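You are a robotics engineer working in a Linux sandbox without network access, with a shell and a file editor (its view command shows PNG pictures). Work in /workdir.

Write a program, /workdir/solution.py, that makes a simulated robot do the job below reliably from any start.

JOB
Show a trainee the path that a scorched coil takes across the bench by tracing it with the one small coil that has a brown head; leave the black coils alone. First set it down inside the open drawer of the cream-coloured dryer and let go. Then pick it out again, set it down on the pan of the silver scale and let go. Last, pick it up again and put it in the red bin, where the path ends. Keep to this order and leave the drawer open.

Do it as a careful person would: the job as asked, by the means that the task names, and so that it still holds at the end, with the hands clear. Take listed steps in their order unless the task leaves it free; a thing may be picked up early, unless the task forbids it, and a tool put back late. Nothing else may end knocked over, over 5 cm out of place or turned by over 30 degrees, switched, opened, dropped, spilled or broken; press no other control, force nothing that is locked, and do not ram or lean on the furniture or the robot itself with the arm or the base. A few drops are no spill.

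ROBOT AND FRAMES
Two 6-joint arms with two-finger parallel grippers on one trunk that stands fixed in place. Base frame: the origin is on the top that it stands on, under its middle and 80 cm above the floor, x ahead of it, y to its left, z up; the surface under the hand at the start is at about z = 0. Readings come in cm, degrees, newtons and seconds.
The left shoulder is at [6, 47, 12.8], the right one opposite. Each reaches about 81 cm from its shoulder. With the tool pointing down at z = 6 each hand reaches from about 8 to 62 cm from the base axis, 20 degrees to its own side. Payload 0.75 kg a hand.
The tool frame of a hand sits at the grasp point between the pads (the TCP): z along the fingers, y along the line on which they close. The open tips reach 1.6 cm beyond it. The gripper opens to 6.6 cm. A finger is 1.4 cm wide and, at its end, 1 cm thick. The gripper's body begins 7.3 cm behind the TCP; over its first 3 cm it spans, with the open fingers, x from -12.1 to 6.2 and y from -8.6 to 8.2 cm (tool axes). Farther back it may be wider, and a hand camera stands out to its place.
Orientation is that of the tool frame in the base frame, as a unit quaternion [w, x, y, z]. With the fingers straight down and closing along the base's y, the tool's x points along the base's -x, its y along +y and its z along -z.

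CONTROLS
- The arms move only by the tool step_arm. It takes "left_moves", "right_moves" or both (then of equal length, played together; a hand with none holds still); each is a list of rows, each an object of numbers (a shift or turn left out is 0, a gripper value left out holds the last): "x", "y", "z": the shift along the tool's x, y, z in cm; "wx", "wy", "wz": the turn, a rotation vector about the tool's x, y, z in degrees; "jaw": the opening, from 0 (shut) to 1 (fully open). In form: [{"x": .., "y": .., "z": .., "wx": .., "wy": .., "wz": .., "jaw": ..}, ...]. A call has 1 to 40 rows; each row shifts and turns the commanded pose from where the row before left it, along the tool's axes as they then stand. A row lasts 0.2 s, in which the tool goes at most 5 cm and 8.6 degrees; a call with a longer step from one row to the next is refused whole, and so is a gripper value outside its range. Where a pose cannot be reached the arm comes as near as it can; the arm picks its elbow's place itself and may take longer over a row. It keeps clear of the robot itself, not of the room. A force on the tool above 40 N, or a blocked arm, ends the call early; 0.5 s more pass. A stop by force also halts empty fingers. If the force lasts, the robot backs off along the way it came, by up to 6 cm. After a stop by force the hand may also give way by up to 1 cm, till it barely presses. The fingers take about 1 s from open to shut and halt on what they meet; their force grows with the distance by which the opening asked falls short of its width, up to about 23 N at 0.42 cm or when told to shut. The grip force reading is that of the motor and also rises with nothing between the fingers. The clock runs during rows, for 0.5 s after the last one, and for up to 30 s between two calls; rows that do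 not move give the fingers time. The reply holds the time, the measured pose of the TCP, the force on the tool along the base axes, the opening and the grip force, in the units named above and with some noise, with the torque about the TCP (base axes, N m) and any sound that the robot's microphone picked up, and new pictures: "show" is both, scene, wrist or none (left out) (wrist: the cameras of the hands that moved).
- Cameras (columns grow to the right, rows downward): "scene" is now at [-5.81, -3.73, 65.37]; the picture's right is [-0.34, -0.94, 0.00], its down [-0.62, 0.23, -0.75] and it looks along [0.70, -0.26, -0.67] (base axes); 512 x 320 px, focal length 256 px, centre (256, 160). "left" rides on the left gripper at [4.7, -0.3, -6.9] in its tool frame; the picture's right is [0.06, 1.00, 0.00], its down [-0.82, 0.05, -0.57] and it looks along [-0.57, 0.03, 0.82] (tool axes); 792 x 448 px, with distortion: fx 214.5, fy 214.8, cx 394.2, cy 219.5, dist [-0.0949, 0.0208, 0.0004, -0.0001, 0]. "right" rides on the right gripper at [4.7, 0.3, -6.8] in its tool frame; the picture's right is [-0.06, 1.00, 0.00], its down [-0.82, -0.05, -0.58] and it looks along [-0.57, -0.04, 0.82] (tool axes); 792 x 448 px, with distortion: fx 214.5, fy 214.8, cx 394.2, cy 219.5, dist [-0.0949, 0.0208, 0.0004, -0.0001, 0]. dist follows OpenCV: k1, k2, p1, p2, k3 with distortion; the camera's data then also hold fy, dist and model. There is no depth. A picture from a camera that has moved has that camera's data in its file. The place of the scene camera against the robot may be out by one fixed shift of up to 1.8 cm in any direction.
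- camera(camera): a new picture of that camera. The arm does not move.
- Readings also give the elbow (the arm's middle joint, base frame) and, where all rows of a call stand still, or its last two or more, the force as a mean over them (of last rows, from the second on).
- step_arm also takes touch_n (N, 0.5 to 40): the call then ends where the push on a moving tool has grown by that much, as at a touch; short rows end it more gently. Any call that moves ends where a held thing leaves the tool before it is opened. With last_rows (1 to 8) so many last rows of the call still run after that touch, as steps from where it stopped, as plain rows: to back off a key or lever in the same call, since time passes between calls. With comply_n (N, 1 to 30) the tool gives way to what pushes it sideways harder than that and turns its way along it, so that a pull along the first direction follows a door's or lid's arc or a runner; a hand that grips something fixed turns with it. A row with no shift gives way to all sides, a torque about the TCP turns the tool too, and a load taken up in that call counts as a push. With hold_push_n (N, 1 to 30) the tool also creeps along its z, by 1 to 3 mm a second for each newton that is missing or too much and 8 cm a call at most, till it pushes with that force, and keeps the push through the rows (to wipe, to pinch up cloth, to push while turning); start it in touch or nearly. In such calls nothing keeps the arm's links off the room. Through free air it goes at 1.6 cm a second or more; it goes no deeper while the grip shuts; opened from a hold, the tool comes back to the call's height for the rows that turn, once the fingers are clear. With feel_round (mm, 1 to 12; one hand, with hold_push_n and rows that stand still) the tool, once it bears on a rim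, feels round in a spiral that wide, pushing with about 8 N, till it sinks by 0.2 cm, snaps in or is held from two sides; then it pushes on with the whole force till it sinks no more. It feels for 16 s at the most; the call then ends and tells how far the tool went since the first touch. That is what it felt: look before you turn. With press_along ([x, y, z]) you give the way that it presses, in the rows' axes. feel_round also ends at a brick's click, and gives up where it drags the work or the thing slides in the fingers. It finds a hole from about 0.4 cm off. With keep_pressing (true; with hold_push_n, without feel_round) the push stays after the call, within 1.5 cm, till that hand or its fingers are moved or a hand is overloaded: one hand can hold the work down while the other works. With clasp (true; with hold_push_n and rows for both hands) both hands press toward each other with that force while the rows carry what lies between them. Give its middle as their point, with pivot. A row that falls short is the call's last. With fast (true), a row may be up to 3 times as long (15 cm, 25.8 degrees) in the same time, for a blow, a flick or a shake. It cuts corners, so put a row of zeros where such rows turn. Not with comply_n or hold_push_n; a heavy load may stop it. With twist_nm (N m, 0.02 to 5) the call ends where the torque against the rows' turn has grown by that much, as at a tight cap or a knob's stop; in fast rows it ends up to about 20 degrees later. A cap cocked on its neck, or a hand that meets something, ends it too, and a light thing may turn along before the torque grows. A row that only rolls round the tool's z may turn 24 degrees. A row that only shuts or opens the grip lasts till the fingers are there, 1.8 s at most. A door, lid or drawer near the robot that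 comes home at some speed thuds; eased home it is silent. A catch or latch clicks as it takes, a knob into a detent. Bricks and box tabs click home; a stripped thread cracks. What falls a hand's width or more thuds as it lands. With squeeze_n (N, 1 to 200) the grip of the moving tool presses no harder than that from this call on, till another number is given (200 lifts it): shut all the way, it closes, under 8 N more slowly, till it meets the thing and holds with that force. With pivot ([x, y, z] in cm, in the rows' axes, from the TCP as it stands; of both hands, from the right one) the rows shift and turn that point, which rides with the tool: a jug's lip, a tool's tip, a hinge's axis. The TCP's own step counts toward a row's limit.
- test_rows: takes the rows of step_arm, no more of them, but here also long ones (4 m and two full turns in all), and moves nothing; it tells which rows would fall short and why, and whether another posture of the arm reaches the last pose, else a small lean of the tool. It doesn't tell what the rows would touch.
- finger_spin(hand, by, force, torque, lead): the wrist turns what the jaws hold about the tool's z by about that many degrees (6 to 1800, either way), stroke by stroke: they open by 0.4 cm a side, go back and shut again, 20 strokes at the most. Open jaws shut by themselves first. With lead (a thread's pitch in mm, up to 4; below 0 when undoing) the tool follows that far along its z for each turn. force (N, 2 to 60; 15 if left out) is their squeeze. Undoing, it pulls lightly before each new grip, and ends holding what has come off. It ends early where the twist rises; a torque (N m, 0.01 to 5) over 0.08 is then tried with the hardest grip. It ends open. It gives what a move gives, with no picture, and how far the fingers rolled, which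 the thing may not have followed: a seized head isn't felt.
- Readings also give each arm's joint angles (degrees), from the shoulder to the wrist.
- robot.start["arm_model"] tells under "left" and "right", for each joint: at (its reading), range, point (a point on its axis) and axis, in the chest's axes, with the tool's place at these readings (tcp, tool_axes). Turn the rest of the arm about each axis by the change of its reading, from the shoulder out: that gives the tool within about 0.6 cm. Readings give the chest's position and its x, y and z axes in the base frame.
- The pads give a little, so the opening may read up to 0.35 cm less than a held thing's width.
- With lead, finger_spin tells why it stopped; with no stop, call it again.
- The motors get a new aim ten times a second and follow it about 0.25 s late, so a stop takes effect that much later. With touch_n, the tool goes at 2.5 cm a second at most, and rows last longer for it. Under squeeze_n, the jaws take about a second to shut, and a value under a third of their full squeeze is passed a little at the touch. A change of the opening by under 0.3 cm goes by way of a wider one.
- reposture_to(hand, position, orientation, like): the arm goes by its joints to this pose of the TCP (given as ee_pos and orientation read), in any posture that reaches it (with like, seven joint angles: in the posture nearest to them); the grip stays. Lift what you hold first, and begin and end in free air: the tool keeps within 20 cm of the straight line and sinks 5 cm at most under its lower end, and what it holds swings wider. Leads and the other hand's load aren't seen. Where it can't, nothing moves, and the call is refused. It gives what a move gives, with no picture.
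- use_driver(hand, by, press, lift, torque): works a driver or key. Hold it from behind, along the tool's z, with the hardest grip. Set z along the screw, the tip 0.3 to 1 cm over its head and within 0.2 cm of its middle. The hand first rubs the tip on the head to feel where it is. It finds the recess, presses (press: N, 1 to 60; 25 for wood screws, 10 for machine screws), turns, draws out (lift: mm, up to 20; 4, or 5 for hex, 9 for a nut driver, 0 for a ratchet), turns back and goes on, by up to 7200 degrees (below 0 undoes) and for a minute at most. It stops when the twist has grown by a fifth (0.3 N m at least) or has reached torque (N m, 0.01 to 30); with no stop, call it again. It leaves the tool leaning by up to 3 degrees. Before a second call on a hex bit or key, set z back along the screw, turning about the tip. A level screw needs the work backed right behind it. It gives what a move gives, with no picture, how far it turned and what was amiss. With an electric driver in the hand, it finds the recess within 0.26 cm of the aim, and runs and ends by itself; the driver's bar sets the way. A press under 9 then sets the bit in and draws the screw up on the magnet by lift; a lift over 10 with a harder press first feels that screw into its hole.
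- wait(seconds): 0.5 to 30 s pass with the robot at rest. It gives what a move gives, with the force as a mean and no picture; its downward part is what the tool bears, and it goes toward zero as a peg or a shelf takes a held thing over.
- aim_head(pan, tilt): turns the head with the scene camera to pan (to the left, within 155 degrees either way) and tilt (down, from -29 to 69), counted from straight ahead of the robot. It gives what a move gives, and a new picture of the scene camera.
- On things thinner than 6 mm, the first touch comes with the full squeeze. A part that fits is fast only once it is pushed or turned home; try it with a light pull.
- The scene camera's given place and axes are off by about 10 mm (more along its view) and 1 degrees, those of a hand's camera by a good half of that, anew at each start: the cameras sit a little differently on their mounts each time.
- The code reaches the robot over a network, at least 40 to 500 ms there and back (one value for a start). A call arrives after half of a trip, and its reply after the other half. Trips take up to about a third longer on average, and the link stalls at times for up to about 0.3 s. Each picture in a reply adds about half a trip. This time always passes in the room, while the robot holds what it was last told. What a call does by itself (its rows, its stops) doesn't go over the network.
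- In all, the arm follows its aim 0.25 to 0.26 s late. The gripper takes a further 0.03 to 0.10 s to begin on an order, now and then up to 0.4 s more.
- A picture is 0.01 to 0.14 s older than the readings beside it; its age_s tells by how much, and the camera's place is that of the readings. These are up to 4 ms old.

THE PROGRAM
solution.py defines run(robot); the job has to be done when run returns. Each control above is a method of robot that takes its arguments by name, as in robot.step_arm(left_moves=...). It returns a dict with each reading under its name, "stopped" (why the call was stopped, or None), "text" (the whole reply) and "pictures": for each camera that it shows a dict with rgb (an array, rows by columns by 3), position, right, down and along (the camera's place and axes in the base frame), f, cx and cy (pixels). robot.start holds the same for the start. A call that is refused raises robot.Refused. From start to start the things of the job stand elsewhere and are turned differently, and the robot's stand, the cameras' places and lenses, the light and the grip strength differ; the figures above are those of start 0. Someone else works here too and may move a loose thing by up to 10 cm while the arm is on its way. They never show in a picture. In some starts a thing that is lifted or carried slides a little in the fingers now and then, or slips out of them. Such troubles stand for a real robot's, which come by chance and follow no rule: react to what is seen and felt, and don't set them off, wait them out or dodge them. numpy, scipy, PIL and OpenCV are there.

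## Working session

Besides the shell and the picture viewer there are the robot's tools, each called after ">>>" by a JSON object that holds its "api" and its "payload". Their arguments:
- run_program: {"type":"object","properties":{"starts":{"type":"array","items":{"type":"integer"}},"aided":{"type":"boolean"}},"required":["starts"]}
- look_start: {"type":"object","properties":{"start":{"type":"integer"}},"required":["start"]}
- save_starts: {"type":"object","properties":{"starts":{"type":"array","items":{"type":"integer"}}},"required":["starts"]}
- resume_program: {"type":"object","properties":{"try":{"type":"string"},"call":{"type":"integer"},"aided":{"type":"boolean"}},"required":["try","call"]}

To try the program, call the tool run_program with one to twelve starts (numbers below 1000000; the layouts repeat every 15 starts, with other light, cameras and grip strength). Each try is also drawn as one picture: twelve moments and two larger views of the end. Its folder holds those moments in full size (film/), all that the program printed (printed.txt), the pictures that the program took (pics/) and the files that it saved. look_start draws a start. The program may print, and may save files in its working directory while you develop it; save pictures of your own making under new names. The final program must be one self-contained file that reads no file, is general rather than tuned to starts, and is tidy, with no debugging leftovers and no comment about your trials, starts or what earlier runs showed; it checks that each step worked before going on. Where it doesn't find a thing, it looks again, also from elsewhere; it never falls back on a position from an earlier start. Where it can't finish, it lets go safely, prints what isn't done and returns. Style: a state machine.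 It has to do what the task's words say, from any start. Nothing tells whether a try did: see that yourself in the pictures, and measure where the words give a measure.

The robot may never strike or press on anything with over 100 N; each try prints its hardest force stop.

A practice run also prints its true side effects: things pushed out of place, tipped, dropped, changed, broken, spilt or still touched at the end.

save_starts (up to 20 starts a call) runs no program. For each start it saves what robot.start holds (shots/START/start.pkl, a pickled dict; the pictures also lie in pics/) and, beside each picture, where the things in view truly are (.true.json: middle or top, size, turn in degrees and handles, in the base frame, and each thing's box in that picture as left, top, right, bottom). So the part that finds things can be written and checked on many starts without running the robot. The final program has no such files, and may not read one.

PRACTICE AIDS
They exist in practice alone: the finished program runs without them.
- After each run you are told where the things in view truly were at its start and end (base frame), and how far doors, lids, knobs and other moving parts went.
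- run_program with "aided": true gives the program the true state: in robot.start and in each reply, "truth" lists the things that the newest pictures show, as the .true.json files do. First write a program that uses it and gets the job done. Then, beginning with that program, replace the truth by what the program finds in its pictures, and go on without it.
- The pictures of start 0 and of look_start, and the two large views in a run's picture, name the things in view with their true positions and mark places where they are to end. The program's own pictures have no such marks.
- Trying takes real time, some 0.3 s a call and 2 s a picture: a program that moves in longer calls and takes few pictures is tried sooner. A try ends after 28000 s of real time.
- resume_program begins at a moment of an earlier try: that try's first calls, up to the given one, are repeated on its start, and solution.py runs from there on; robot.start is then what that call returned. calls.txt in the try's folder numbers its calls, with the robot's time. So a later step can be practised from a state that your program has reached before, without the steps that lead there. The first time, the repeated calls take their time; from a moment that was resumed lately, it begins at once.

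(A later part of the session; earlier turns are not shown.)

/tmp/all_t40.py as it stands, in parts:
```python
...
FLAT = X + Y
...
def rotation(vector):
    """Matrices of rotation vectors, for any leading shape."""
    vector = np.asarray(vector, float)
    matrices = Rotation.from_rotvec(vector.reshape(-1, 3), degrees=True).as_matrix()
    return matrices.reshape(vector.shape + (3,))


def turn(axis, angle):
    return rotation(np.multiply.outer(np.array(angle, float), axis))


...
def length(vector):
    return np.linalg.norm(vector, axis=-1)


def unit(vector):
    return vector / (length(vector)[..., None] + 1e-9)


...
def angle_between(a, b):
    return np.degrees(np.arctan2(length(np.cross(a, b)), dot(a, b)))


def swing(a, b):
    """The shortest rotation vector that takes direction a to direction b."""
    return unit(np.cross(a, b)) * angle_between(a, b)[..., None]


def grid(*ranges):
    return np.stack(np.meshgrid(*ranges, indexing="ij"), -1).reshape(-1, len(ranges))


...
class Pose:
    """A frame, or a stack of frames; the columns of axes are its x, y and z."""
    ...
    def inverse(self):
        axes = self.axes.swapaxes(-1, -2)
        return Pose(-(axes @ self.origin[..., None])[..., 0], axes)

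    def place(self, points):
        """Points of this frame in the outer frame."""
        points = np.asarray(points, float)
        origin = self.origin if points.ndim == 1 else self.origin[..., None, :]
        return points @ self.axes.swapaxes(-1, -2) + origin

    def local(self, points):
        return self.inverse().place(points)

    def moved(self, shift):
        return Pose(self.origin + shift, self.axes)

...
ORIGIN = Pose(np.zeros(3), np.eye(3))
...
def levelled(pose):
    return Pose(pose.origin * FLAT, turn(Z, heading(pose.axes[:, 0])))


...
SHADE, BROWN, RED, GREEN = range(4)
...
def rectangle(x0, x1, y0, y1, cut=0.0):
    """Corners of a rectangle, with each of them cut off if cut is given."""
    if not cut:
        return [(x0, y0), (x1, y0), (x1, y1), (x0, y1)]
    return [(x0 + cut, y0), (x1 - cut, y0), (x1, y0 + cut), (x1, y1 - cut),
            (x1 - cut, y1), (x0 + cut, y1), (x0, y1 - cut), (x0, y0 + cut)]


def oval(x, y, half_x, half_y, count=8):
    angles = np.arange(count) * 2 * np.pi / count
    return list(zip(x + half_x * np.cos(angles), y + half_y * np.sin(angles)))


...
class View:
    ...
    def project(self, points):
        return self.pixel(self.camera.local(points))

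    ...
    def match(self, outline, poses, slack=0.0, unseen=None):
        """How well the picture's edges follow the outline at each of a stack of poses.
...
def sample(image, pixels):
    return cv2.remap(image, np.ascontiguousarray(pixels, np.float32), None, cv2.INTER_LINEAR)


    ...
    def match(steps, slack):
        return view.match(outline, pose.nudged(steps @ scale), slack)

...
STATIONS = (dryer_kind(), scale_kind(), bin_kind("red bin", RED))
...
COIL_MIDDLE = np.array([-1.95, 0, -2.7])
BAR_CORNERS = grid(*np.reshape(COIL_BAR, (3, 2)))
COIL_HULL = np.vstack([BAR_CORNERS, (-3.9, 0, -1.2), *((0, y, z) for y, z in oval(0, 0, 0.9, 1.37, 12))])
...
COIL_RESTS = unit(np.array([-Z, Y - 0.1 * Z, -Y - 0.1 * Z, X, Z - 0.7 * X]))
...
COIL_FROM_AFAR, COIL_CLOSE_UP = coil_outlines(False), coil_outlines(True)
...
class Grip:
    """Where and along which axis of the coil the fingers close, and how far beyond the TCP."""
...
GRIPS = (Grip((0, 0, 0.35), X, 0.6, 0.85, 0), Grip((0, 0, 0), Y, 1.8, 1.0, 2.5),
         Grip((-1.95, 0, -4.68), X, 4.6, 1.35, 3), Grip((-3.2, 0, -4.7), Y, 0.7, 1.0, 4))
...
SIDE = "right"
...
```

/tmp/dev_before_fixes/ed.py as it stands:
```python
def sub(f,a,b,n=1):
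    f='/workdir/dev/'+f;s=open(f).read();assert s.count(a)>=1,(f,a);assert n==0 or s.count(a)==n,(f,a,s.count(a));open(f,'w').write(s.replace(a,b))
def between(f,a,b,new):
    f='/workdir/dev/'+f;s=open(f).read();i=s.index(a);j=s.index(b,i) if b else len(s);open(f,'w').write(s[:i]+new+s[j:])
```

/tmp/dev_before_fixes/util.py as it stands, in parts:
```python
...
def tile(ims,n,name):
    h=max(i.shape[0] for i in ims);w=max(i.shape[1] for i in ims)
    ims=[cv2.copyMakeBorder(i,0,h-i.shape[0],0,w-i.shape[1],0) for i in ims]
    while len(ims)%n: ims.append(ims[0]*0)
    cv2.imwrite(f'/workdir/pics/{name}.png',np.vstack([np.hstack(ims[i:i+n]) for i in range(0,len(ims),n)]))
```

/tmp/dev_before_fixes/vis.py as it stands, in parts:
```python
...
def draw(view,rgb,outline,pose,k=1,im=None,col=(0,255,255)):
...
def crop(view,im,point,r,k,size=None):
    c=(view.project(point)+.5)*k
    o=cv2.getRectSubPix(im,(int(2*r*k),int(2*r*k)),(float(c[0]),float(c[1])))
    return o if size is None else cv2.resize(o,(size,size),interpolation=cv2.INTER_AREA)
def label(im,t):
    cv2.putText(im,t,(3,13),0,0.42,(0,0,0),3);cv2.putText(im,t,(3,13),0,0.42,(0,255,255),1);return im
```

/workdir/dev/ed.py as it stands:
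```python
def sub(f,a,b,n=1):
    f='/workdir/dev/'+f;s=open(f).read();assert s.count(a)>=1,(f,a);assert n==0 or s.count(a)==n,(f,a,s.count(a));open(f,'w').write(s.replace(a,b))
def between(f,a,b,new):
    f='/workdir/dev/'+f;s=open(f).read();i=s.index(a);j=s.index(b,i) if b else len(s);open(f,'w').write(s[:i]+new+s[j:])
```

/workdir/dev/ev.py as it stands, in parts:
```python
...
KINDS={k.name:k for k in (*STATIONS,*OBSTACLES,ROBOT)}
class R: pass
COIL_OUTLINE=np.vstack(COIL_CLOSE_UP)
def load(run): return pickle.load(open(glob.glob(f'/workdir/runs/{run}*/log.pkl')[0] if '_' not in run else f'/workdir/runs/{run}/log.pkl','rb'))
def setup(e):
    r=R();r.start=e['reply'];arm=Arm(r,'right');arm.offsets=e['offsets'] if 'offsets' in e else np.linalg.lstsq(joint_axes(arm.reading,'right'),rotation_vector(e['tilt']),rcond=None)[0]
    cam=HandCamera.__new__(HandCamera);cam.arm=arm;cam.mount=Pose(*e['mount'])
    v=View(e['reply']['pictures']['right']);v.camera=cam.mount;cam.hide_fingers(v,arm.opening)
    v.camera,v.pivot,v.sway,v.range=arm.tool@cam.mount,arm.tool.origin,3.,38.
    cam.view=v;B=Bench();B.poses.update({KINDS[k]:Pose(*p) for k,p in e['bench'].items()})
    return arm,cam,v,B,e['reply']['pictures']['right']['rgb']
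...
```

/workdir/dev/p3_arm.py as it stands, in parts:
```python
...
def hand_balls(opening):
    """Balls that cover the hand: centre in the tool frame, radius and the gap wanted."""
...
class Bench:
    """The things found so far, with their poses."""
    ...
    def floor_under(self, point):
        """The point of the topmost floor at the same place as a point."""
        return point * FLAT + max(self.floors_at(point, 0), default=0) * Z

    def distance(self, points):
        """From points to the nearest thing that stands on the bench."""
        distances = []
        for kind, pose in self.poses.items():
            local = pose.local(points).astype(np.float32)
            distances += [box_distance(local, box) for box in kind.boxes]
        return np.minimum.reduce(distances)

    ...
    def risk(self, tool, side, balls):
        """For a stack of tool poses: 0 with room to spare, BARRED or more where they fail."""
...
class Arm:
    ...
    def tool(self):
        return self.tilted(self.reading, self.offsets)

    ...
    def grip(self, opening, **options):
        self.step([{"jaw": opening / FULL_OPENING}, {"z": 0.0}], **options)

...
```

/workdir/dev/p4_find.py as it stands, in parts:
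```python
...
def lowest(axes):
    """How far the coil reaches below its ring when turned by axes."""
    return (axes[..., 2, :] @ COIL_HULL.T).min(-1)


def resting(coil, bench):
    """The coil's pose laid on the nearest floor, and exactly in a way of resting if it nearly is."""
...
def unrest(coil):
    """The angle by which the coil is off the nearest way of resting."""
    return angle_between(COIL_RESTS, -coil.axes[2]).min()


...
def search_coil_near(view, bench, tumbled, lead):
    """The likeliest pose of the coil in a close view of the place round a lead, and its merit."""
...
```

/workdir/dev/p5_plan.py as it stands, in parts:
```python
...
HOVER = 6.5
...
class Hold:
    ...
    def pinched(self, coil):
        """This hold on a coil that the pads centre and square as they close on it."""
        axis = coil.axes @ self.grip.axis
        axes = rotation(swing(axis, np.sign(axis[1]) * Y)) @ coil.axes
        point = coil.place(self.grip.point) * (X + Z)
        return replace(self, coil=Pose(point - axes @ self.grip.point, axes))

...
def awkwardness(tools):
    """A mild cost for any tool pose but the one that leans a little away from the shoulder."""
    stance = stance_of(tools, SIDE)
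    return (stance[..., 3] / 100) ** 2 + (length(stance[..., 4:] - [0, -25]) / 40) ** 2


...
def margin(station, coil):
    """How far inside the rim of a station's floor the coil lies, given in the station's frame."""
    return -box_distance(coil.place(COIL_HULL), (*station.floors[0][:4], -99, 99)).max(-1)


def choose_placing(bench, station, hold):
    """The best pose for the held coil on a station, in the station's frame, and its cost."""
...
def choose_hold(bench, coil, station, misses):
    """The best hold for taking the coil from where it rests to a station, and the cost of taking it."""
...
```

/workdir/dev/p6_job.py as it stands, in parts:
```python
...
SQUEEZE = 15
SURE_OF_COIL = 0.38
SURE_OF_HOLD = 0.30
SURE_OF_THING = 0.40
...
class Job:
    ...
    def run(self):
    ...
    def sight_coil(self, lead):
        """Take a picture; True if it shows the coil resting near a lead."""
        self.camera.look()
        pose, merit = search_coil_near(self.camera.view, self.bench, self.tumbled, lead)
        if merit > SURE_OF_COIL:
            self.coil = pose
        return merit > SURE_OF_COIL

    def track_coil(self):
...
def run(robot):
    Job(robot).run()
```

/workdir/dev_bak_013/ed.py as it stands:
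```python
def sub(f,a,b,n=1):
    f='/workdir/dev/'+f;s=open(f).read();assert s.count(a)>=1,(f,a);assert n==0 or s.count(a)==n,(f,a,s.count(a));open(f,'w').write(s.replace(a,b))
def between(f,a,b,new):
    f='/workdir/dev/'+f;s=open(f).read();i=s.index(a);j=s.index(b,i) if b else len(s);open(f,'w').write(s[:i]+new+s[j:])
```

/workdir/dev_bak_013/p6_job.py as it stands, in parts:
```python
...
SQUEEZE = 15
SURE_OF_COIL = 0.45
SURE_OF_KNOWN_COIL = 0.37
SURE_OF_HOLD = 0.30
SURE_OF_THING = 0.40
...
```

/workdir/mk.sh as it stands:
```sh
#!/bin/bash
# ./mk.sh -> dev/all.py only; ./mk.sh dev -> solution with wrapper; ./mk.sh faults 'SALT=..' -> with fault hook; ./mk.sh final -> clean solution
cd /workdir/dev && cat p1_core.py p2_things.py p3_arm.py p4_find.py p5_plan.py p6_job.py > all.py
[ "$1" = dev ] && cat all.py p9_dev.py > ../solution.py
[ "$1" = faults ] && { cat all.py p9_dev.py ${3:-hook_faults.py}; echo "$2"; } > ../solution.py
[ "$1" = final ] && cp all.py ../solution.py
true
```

```bash
cd /workdir && ./mk.sh && cat > t42.py <<'EOF'
# Monte Carlo: dropped coil in random rests -> can the remaining legs be planned?
import sys,time;sys.path.insert(0,'dev')
from ev import *
from multiprocessing import Pool
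np.set_printoptions(precision=0)
runs=sorted(glob.glob('runs/012*/log.pkl'))
def job(n):
    rng=np.random.default_rng(n);run=runs[n%len(runs)].split('/')[1]
    e=load(run)['events'][-1];B=Bench();B.poses.update({KINDS[k]:levelled(Pose(*p)) for k,p in e['bench'].items()})
    c0=load(run)['events'][2]['fits'][0][0]
    leg=rng.integers(3);pts=[c0]+[B.poses[s].origin for s in STATIONS]
    for _ in range(200):
        t=rng.uniform();p=pts[leg]*(1-t)+pts[leg+1]*t+rng.normal(0,5,3)
        r=rng.choice(5,p=[.25,.25,.25,.15,.1]);ax=turn(Z,rng.uniform(0,360))@rotation(swing(COIL_RESTS[r],-Z))
        f=B.floor_under(p);coil=Pose(f-lowest(ax)*Z-(ax@COIL_MIDDLE)*FLAT,ax)
        H=coil.place(COIL_HULL)
        if B.distance(H+0.1*Z).min()>0 and all(B.floor_under(h)[2]==f[2] for h in H) and f[2]<10: break
    s=f'{n} {run[-3:]} leg{leg} r{r} {f}';bad=0
    for st in STATIONS[leg:]:
        h,c=choose_hold(B,coil,st,[]);h=h.pinched(h.coil);p,c2=choose_placing(B,st,h)
        coil=B.poses[st]@p;u=unrest(coil);r=np.argmin(COIL_RESTS@coil.axes[2])
        s+=f' | w{h.grip.width} {c:.0f}>{c2:.0f} r{r}'+(f'+{u:.0f}' if u>3 else '')
        ax=rotation(swing(coil.axes@COIL_RESTS[r],-Z))@coil.axes;coil=resting(Pose(coil.origin,ax),B)
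        if max(c,c2)>=100: bad=1;break
    return bad,s
if __name__=='__main__':
    with Pool(2) as P: R=P.map(job,range(int(sys.argv[1])),1)
    for b,s in R[:25]: print(s)
    print('BAD',sum(b for b,_ in R))
    for b,s in R:
        if b: print(s)
EOF
sleep 560; cat o40.txt
```

```text
(no output)
```

```bash
cd /workdir && ps aux | grep t40 | head; sleep 120; cat o40.txt
```

```text
agent     5769  0.0  0.0   4320  2640 ?        S    11:46   0:00 grep t40
180
(0.44, 0.31, '012_start111', 29, [64.0, -1.0, 1.0])
(0.43, 0.43, '012_start115', 26, [3.0, 17.0, 1.0])
(0.42, 0.4, '012_start114', 29, [69.0, 0.0, 1.0])
(0.4, 0.31, '012_start105', 26, [48.0, 1.0, 1.0])
(0.4, 0.0, '012_start112', 6, [23.0, -52.0, 2.0])
(0.39, 0.0, '012_start114', 26, [56.0, 9.0, 0.0])
(0.39, 0.0, '012_start108', 6, [45.0, -40.0, 5.0])
(0.38, 0.35, '012_start114', 28, [69.0, 4.0, 1.0])
(0.38, 0.0, '012_start112', 29, [50.0, 8.0, 1.0])
(0.38, 0.0, '012_start112', 11, [49.0, -49.0, 16.0])
(0.38, 0.0, '012_start111', 28, [56.0, 2.0, 2.0])
(0.37, 0.37, '012_start115', 9, [27.0, -21.0, 5.0])
(0.37, 0.27, '012_start109', 6, [47.0, -37.0, 8.0])
(0.37, 0.0, '012_start106', 29, [23.0, -4.0, 1.0])
[0.31, 0.31, 0.33, 0.34, 0.35, 0.35, 0.37, 0.4, 0.41, 0.43]
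```

```bash
cd /workdir && cat > t43.py <<'EOF'
import sys;sys.path.insert(0,'dev')
from ev import *
ims=[]
for run,i,pt in [('012_start111', 29, [64.0, -1.0, 1.0]),('012_start115', 26, [3.0, 17.0, 1.0]),('012_start114', 29, [69.0, 0.0, 1.0]),('012_start105', 26, [48.0, 1.0, 1.0]),('012_start112', 6, [23.0, -52.0, 2.0]),('012_start114', 26, [56.0, 9.0, 0.0]),('012_start108', 6, [45.0, -40.0, 5.0]),('012_start112', 11, [49.0, -49.0, 16.0])]:
    E=load(run)['events'];e=E[i]
    arm,cam,v,B,rgb=setup(e);B.poses={k:levelled(p) for k,p in B.poses.items()}
    p=Pose(*e['fits'][0][:2]) if e['what']=='coil' else arm.tool@Pose(*E[i-1]['fit'][:2])
    c=v.project(p.origin);r=v.focal[0]*2.3/v.camera.local(p.origin)[2]
    m=np.ones(v.clear.shape,np.uint8);cv2.circle(m,tuple(np.int32(c).tolist()),int(r),0,-1)
    v.channels[BROWN]=v.channels[BROWN]*m;v.slopes[BROWN]=v.slopes[BROWN]*m[...,None].astype(np.float32)
    import all as A;A.SEARCH_RADIUS=4
    f,m=search_coil_near(v,B,True,ORIGIN.moved(pt))
    if not f: continue
    r=max(45,v.focal[0]*5/length(f.origin-v.camera.origin))
    ims+=[label(crop(v,draw(v,rgb,COIL_OUTLINE,f,3),f.place(COIL_MIDDLE),r,3,390),f'{run} {i} {m:.2f} '+str([round(float(v.match(q,f[None],unseen=.1)[0]),2) for q in COIL_CLOSE_UP]))]
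tile(ims,4,'m1')
EOF
python t43.py
```

```text
(no output)
```

View /workdir/pics/m1.png

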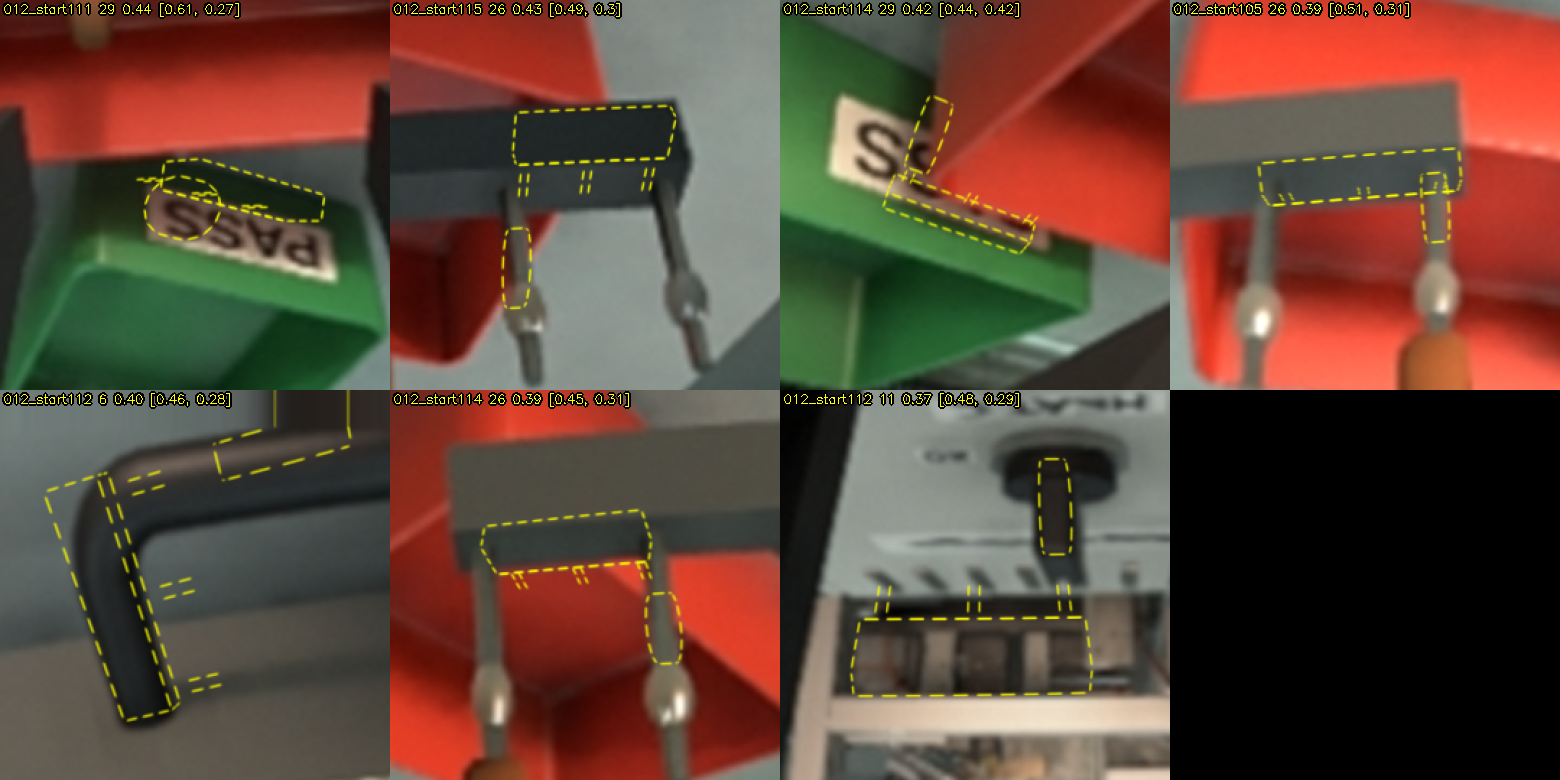

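```bash
cd /workdir && cat > t44.py <<'EOF'
import sys;sys.path.insert(0,'dev')
from ev import *
R=[]
for f in sorted(glob.glob('runs/01[23]*/log.pkl')):
    run=f.split('/')[1]
    for i,e in enumerate(load(run)['events']):
        if e['what']!='coil' or not e['fits']: continue
        p=Pose(*e['fits'][0][:2])
        T=[t for t in e['reply'].get('truth',[]) if t['name']=='coil part' and t['centre'][1]<30 and t['centre'][2]<25]
        ok=e['fits'][0][2]>.37 if run<'013' else bool(T) and length(p.place([-1.95,0,-2])-T[0]['centre'])<3 and abs(angle_between(p.axes[:,2],Z)-T[0].get('tilt',0))<12
        if not ok: continue
        arm,cam,v,B,rgb=setup(e)
        pts=p.place([(0,y,z) for y,z in oval(0,0,.5,.8)]);px=v.project(pts[None]);c=sample(v.clear,px)[0]
        br=sample(v.channels[BROWN],px)[0]
        R.append((*[float(v.match(q,p[None],unseen=.1)[0]) for q in COIL_CLOSE_UP],float(br.mean()),float(c.mean()),e['fits'][0][2],run[-3:],i))
print(len(R))
for k,n in enumerate(['body','ring','brown']):
    print(n,np.round(np.percentile([r[k] for r in R],[0,1,3,10,50]),2).tolist())
    for r in sorted(R,key=lambda r:r[k])[:8]: print('   ',[round(x,2) if isinstance(x,float) else x for x in r])
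EOF
python t44.py
```

```text
340
body [0.31, 0.37, 0.39, 0.43, 0.54]
    [0.31, 0.48, 0.5, 1.0, 0.4, '125', 0]
    [0.31, 0.64, 0.42, 1.0, 0.49, '121', 9]
    [0.33, 0.67, 0.49, 1.0, 0.48, '129', 0]
    [0.37, 0.66, 0.5, 1.0, 0.48, '123', 0]
    [0.37, 0.71, 0.5, 1.0, 0.5, '114', 0]
    [0.38, 0.62, 0.4, 1.0, 0.47, '128', 0]
    [0.38, 0.65, 0.38, 1.0, 0.51, '129', 17]
    [0.38, 0.72, 0.5, 1.0, 0.51, '114', 1]
ring [0.25, 0.28, 0.46, 0.62, 0.68]
    [0.52, 0.25, 0.18, 1.0, 0.44, '120', 36]
    [0.51, 0.26, 0.24, 1.0, 0.44, '120', 37]
    [0.54, 0.27, 0.07, 1.0, 0.45, '120', 33]
    [0.55, 0.28, 0.2, 1.0, 0.47, '120', 18]
    [0.52, 0.29, 0.07, 1.0, 0.44, '120', 34]
    [0.49, 0.3, 0.46, 1.0, 0.42, '120', 39]
    [0.53, 0.3, 0.16, 1.0, 0.46, '120', 35]
    [0.58, 0.31, 0.24, 1.0, 0.49, '120', 16]
brown [0.07, 0.18, 0.35, 0.44, 0.5]
    [0.52, 0.29, 0.07, 1.0, 0.44, '120', 34]
    [0.54, 0.27, 0.07, 1.0, 0.45, '120', 33]
    [0.53, 0.3, 0.16, 1.0, 0.46, '120', 35]
    [0.47, 0.34, 0.17, 1.0, 0.43, '120', 17]
    [0.52, 0.25, 0.18, 1.0, 0.44, '120', 36]
    [0.55, 0.28, 0.2, 1.0, 0.47, '120', 18]
    [0.58, 0.31, 0.24, 1.0, 0.49, '120', 16]
    [0.42, 0.4, 0.24, 1.0, 0.42, '128', 5]
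```

```bash
cd /workdir && cat > e5.py <<'EOF'
from ed import *
sub('p6_job.py','''SURE_OF_COIL = 0.38
''','''SURE_OF_COIL = 0.45
SURE_OF_KNOWN_COIL = 0.37
''')
sub('p6_job.py','''        if merit > SURE_OF_COIL:
            self.coil = pose
        return merit > SURE_OF_COIL
''','''        expected = pose and self.coil and length(pose.origin - self.coil.origin) < 7
        if merit < (SURE_OF_KNOWN_COIL if expected else SURE_OF_COIL):
            return False
        self.coil = pose
        return True
''')
EOF
PYTHONPATH=dev python e5.py && ./mk.sh && time OMP_NUM_THREADS=1 timeout 575 python t42.py 60
```

```text
0 105 leg2 r0 [ 47. -13.   0.] | w0.6 0>0 r0
1 106 leg1 r1 [ 32. -28.   2.] | w0.6 1>2 r1 | w0.6 1>3 r0
2 107 leg2 r0 [ 39. -27.   2.] | w0.6 0>0 r0
3 108 leg2 r1 [ 58. -21.   2.] | w0.6 2>4 r0
4 109 leg2 r1 [29.  7.  0.] | w0.6 1>13 r0+25
5 110 leg2 r1 [23. -3.  0.] | w0.6 113>1 r0
6 111 leg1 r4 [ 39. -44.   3.] | w4.6 7>6 r1 | w0.6 2>9 r1
7 112 leg2 r3 [39. -5.  0.] | w0.7 110>11 r3
8 113 leg2 r1 [37. -7.  0.] | w0.6 2>3 r0
9 114 leg1 r0 [ 56. -32.   2.] | w0.6 3>0 r0 | w0.6 1>1 r0
10 115 leg2 r2 [11.  2.  0.] | w0.6 2>3 r0
11 117 leg0 r1 [ 19. -49.   0.] | w4.6 119>4 r1
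12 105 leg1 r0 [ 63. -23.   2.] | w0.6 1>1 r0 | w0.6 1>0 r0
13 106 leg2 r3 [ 31. -23.   2.] | w0.7 4>11 r3
14 107 leg0 r0 [ 30. -48.   3.] | w0.6 2>1 r0 | w0.6 0>0 r0 | w0.6 0>0 r0
15 108 leg2 r0 [44. -4.  0.] | w0.6 1>1 r0
16 109 leg1 r2 [ 36. -16.   2.] | w0.6 2>2 r2 | w0.6 3>3 r0
17 110 leg2 r1 [ 36. -24.   2.] | w0.6 1>3 r0
18 111 leg2 r2 [53. -3.  0.] | w0.6 110>5 r0
19 112 leg1 r2 [ 44. -23.   2.] | w0.6 0>2 r2 | w0.6 1>3 r0
20 113 leg2 r0 [ 38. -10.   0.] | w0.6 1>1 r0
21 114 leg0 r4 [ 25. -32.   0.] | w0.7 6>15 r4 | w4.6 7>12 r1+25 | w0.6 3>21 r1+25
22 115 leg2 r4 [16. -9.  2.] | w0.7 6>18 r4
23 117 leg0 r4 [  2. -33.   0.] | w1.8 5>15 r4 | w4.6 8>7 r1 | w0.6 2>2 r0
24 105 leg1 r1 [ 31. -42.   3.] | w0.6 107>3 r1
BAD 9
5 110 leg2 r1 [23. -3.  0.] | w0.6 113>1 r0
7 112 leg2 r3 [39. -5.  0.] | w0.7 110>11 r3
11 117 leg0 r1 [ 19. -49.   0.] | w4.6 119>4 r1
18 111 leg2 r2 [53. -3.  0.] | w0.6 110>5 r0
24 105 leg1 r1 [ 31. -42.   3.] | w0.6 107>3 r1
30 111 leg0 r3 [ 22. -40.   0.] | w1.8 108>3 r0
33 114 leg2 r1 [61. -9.  0.] | w0.6 2>118 r1
41 110 leg1 r3 [ 33. -41.   0.] | w1.8 107>2 r0
47 117 leg0 r1 [ 19. -55.   0.] | w0.6 111>4 r1
real	3m22.758s
user	6m17.960s
sys	0m2.317s
```

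```bash
cd /workdir && cat > t45.py <<'EOF'
import sys,time;sys.path.insert(0,'dev')
from ev import *
import matplotlib
EOF
python t45.py 2>&1 | tail -1; cat > t45.py <<'EOF'
import sys,time;sys.path.insert(0,'dev')
from ev import *
runs=sorted(glob.glob('runs/012*/log.pkl'))
_L={}
def case(n):
    rng=np.random.default_rng(n);run=runs[n%len(runs)].split('/')[1]
    if run not in _L:
        E=load(run)['events'];_L[run]=(E[-1]['bench'],E[2]['fits'][0][0])
    b,c0=_L[run];B=Bench();B.poses.update({KINDS[k]:levelled(Pose(*p)) for k,p in b.items()})
    leg=rng.integers(3);pts=[c0]+[B.poses[s].origin for s in STATIONS]
    for _ in range(200):
        t=rng.uniform();p=pts[leg]*(1-t)+pts[leg+1]*t+rng.normal(0,5,3)
        r=rng.choice(5,p=[.25,.25,.25,.15,.1]);ax=turn(Z,rng.uniform(0,360))@rotation(swing(COIL_RESTS[r],-Z))
        f=B.floor_under(p);coil=Pose(f-lowest(ax)*Z-(ax@COIL_MIDDLE)*FLAT,ax)
        H=coil.place(COIL_HULL)
        if B.distance(H+0.1*Z).min()>0 and all(B.floor_under(h)[2]==f[2] for h in H) and f[2]<10: break
    return B,coil,leg,r,run
if __name__=='__main__':
  ims=[]
  for n in map(int,sys.argv[1:]):
    B,coil,leg,r,run=case(n);im=np.full((400,400,3),255,np.uint8);c=coil.place(COIL_MIDDLE)
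    P=lambda p:np.int32(np.stack([200-(p[...,1]-c[1])*10,200-(p[...,0]-c[0])*10],-1))
    for k,p in B.poses.items():
        for b in k.boxes:
            cv2.polylines(im,[P(p.place([(x,y,0) for x,y in rectangle(*b[:4])]))],True,(0,0,0) if b[5]>4 else (170,170,170))
    cv2.polylines(im,[cv2.convexHull(P(coil.place(BAR_CORNERS)))],True,(255,0,0));cv2.polylines(im,[cv2.convexHull(P(coil.place(COIL_HULL[9:])))],True,(0,0,255),2)
    ims.append(label(im,f'{n} r{r} {c}'))
  tile(ims,5,'m1')
EOF
python t45.py 5 7 11 18 24 30 33 41 47
```

```text
ModuleNotFoundError: No module named 'matplotlib'
```

View /workdir/pics/m1.png

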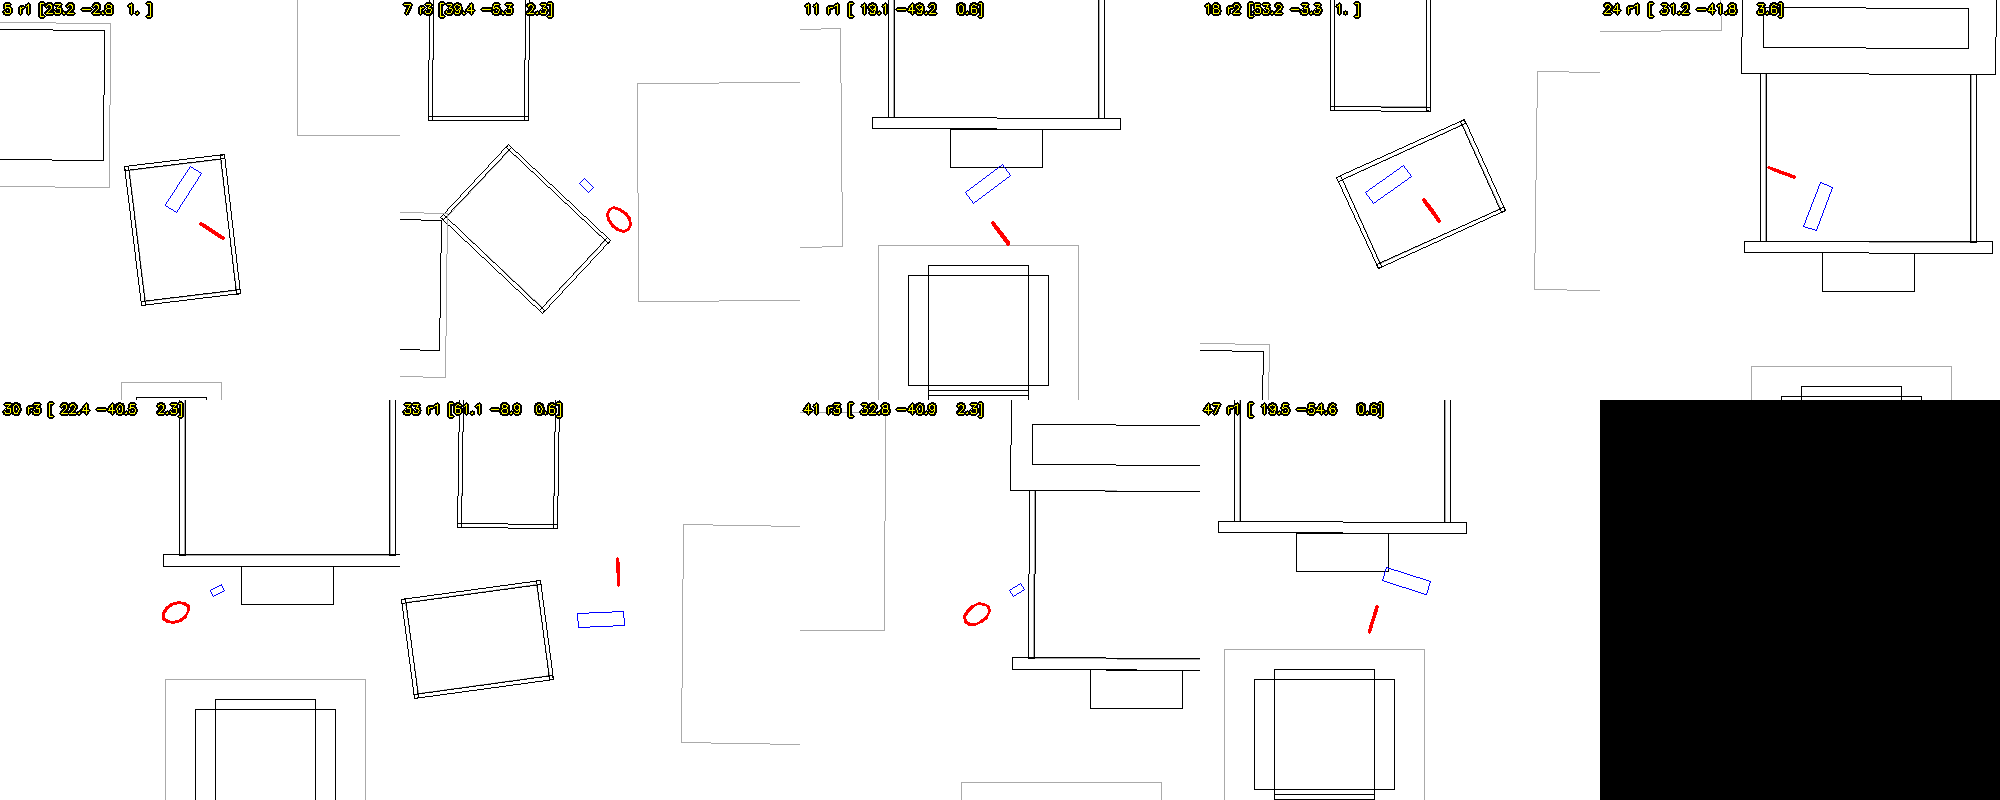

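```bash
cd /workdir && cat > t46.py <<'EOF'
from t45 import *
from multiprocessing import Pool
def wide(B,coil,pitches,rolls,skews,gaps,grips):
    best=(999,)
    for grip,gap in product(grips,gaps):
        opening=min(grip.width+gap,6.6);axis=coil.axes@grip.axis
        if abs(axis[2])>.8: continue
        sign,pitch,roll,skew=grid((1,-1),pitches,rolls,skews).T
        level=unit(axis*FLAT);across=sign[:,None]*level
        base=np.stack([np.cross(across,-Z),across,np.broadcast_to(-Z,across.shape)],-1)
        axes=turn(Z,skew)@base@turn(X,roll)@turn(Y,-pitch)
        mis=angle_between(axes[...,1],sign[:,None]*axis)
        tool=Pose(coil.place(grip.point)-grip.depth*axes[...,2],axes)
        c=np.max([B.risk(tool.moved(h*Z),SIDE,hand_balls(opening)) for h in (0,2,HOVER)],0)+awkwardness(tool)+grip.cost+mis/5+(3.2-gap)+100*(mis>36)
        i=np.argmin(c)
        best=min(best,(round(float(c[i]),1),grip.width,gap,int(pitch[i]),int(roll[i]),int(skew[i])))
    return best
MORE=(*GRIPS,Grip((-0.7,0,-4.7),Y,.7,1,4),Grip((-1.95,0,-4.7),Y,.7,1,4))
SHALLOW=(*GRIPS,Grip((0,0,0.35),X,.6,1.3,3),Grip((-3.6,0,-4.7),Y,.7,1.3,6))
def job(n):
    B,coil,leg,r,run=case(n)
    if leg==2 and margin(STATIONS[2],B.poses[STATIONS[2]].inverse()@coil)>0: return None
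    a=wide(B,coil,range(-30,61,5),[0],[0],(3.2,1.8),GRIPS)
    if a[0]<100: return (n,)
    return n,r,wide(B,coil,range(-60,61,5),[0],[0],(3.2,1.8,1.2),GRIPS),wide(B,coil,range(-60,61,10),(-25,0,25),[0],(3.2,1.8),GRIPS),wide(B,coil,range(-60,61,10),(-25,0,25),(-25,0,25),(3.2,1.8),GRIPS),wide(B,coil,range(-60,61,10),(-25,0,25),(-25,0,25),(3.2,1.8,1.2),SHALLOW)
with Pool(2) as P: R=[r for r in P.map(job,range(300),4) if r]
bad=[r for r in R if len(r)>1]
print(len(R),len(bad),[sum(r[k][0]>=100 for r in bad) for k in (2,3,4,5)])
for r in bad[:25]: print(r)
EOF
time OMP_NUM_THREADS=1 python t46.py
```

```text
294 32 [30, 27, 12, 5]
(7, 3, (109.0, 0.7, 1.2, 20, 0, 0), (11.5, 0.7, 1.8, 20, -25, 0), (11.5, 0.7, 1.8, 20, -25, 0), (11.5, 0.7, 1.8, 20, -25, 0))
(11, 1, (118.6, 4.6, 3.2, 15, 0, 0), (119.3, 4.6, 3.2, 10, 0, 0), (115.9, 4.6, 3.2, 10, 0, -25), (115.9, 4.6, 3.2, 10, 0, -25))
(24, 1, (7.5, 0.6, 1.2, -10, 0, 0), (107.2, 0.6, 1.8, 20, 0, 0), (9.4, 0.6, 3.2, -10, 0, 25), (7.5, 0.6, 1.2, -10, 0, 0))
(30, 3, (107.1, 1.8, 3.2, -30, 0, 0), (107.1, 1.8, 3.2, -30, 0, 0), (15.5, 0.7, 3.2, 50, 25, 25), (15.5, 0.7, 3.2, 50, 25, 25))
(41, 3, (106.3, 1.8, 3.2, 35, 0, 0), (106.3, 1.8, 3.2, 30, 0, 0), (11.2, 0.7, 3.2, -30, 0, -25), (11.2, 0.7, 3.2, -30, 0, -25))
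(47, 1, (110.3, 0.6, 3.2, 0, 0, 0), (110.3, 0.6, 3.2, 0, 0, 0), (11.2, 4.6, 3.2, 20, 0, 25), (11.2, 4.6, 3.2, 20, 0, 25))
(74, 2, (113.8, 4.6, 3.2, 50, 0, 0), (113.8, 4.6, 3.2, 50, 0, 0), (11.1, 4.6, 3.2, 40, 0, 25), (11.1, 4.6, 3.2, 40, 0, 25))
(75, 1, (109.6, 4.6, 3.2, 20, 0, 0), (109.6, 4.6, 3.2, 20, 0, 0), (10.5, 4.6, 3.2, 20, 0, -25), (10.5, 4.6, 3.2, 20, 0, -25))
(84, 3, (113.1, 1.8, 3.2, -10, 0, 0), (11.4, 0.7, 3.2, -10, 25, 0), (11.4, 0.7, 3.2, -10, 25, 0), (11.4, 0.7, 3.2, -10, 25, 0))
(91, 3, (107.9, 0.7, 1.2, 25, 0, 0), (11.0, 0.7, 1.8, 30, -25, 0), (11.0, 0.7, 1.8, 30, -25, 0), (9.0, 0.7, 1.2, 30, 0, 0))
(93, 0, (104.4, 0.6, 3.2, 30, 0, 0), (6.9, 0.6, 3.2, 50, 25, 0), (6.5, 0.6, 3.2, 50, 0, -25), (6.5, 0.6, 3.2, 50, 0, -25))
(94, 3, (110.5, 1.8, 3.2, 20, 0, 0), (110.5, 1.8, 3.2, 20, 0, 0), (15.3, 0.7, 1.8, -20, 0, 25), (15.3, 0.7, 1.2, -20, 0, 25))
(95, 2, (109.7, 0.6, 1.2, 20, 0, 0), (111.7, 0.6, 1.8, 20, 0, 0), (111.7, 0.6, 1.8, 20, 0, 0), (109.7, 0.6, 1.2, 20, 0, 0))
(99, 2, (106.5, 0.6, 3.2, 5, 0, 0), (106.6, 0.6, 3.2, 0, 0, 0), (106.6, 0.6, 3.2, 0, 0, 0), (10.9, 0.6, 1.8, 20, -25, 0))
(110, 3, (107.3, 0.7, 3.2, 35, 0, 0), (107.4, 0.7, 3.2, 30, 0, 0), (107.4, 0.7, 3.2, 30, 0, 0), (8.1, 0.7, 3.2, 30, 0, 0))
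(121, 1, (110.7, 0.6, 3.2, 15, 0, 0), (110.9, 0.6, 3.2, 20, 0, 0), (110.9, 0.6, 3.2, 20, 0, 0), (110.9, 0.6, 3.2, 20, 0, 0))
(127, 2, (118.6, 0.6, 1.2, 50, 0, 0), (113.9, 0.6, 1.8, 10, 25, 0), (9.4, 0.6, 3.2, 50, 0, -25), (9.4, 0.6, 3.2, 50, 0, -25))
(131, 3, (8.0, 0.7, 1.2, -5, 0, 0), (106.6, 0.7, 3.2, -10, 0, 0), (10.4, 0.7, 3.2, 0, 0, 25), (7.1, 0.7, 3.2, 0, 0, 0))
(156, 1, (105.1, 0.6, 3.2, 5, 0, 0), (105.2, 0.6, 3.2, 0, 0, 0), (105.2, 0.6, 3.2, 0, 0, 0), (11.1, 0.6, 1.8, 0, -25, 0))
(167, 1, (106.8, 4.6, 3.2, 5, 0, 0), (106.9, 4.6, 3.2, 0, 0, 0), (9.6, 4.6, 3.2, 0, 0, -25), (9.6, 4.6, 3.2, 0, 0, -25))
(171, 2, (106.3, 0.6, 3.2, 10, 0, 0), (106.3, 0.6, 3.2, 10, 0, 0), (106.3, 0.6, 3.2, 10, 0, 0), (13.4, 0.6, 1.8, 40, 25, -25))
(177, 2, (104.9, 0.6, 3.2, 20, 0, 0), (104.9, 0.6, 3.2, 20, 0, 0), (6.6, 0.6, 3.2, 40, 0, 25), (6.6, 0.6, 3.2, 40, 0, 25))
(186, 1, (112.1, 4.6, 1.2, -30, 0, 0), (112.5, 4.6, 3.2, -30, 0, 0), (112.5, 4.6, 3.2, -30, 0, 0), (112.1, 4.6, 1.2, -30, 0, 0))
(187, 1, (112.9, 4.6, 3.2, 45, 0, 0), (113.1, 4.6, 3.2, 50, 0, 0), (10.4, 4.6, 3.2, 30, 0, -25), (10.4, 4.6, 3.2, 30, 0, -25))
(201, 2, (105.3, 0.6, 1.8, 35, 0, 0), (105.3, 0.6, 3.2, 40, 0, 0), (7.0, 0.6, 3.2, -20, 0, -25), (7.0, 0.6, 3.2, -20, 0, -25))
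real	0m30.452s
user	0m57.946s
sys	0m0.645s
```

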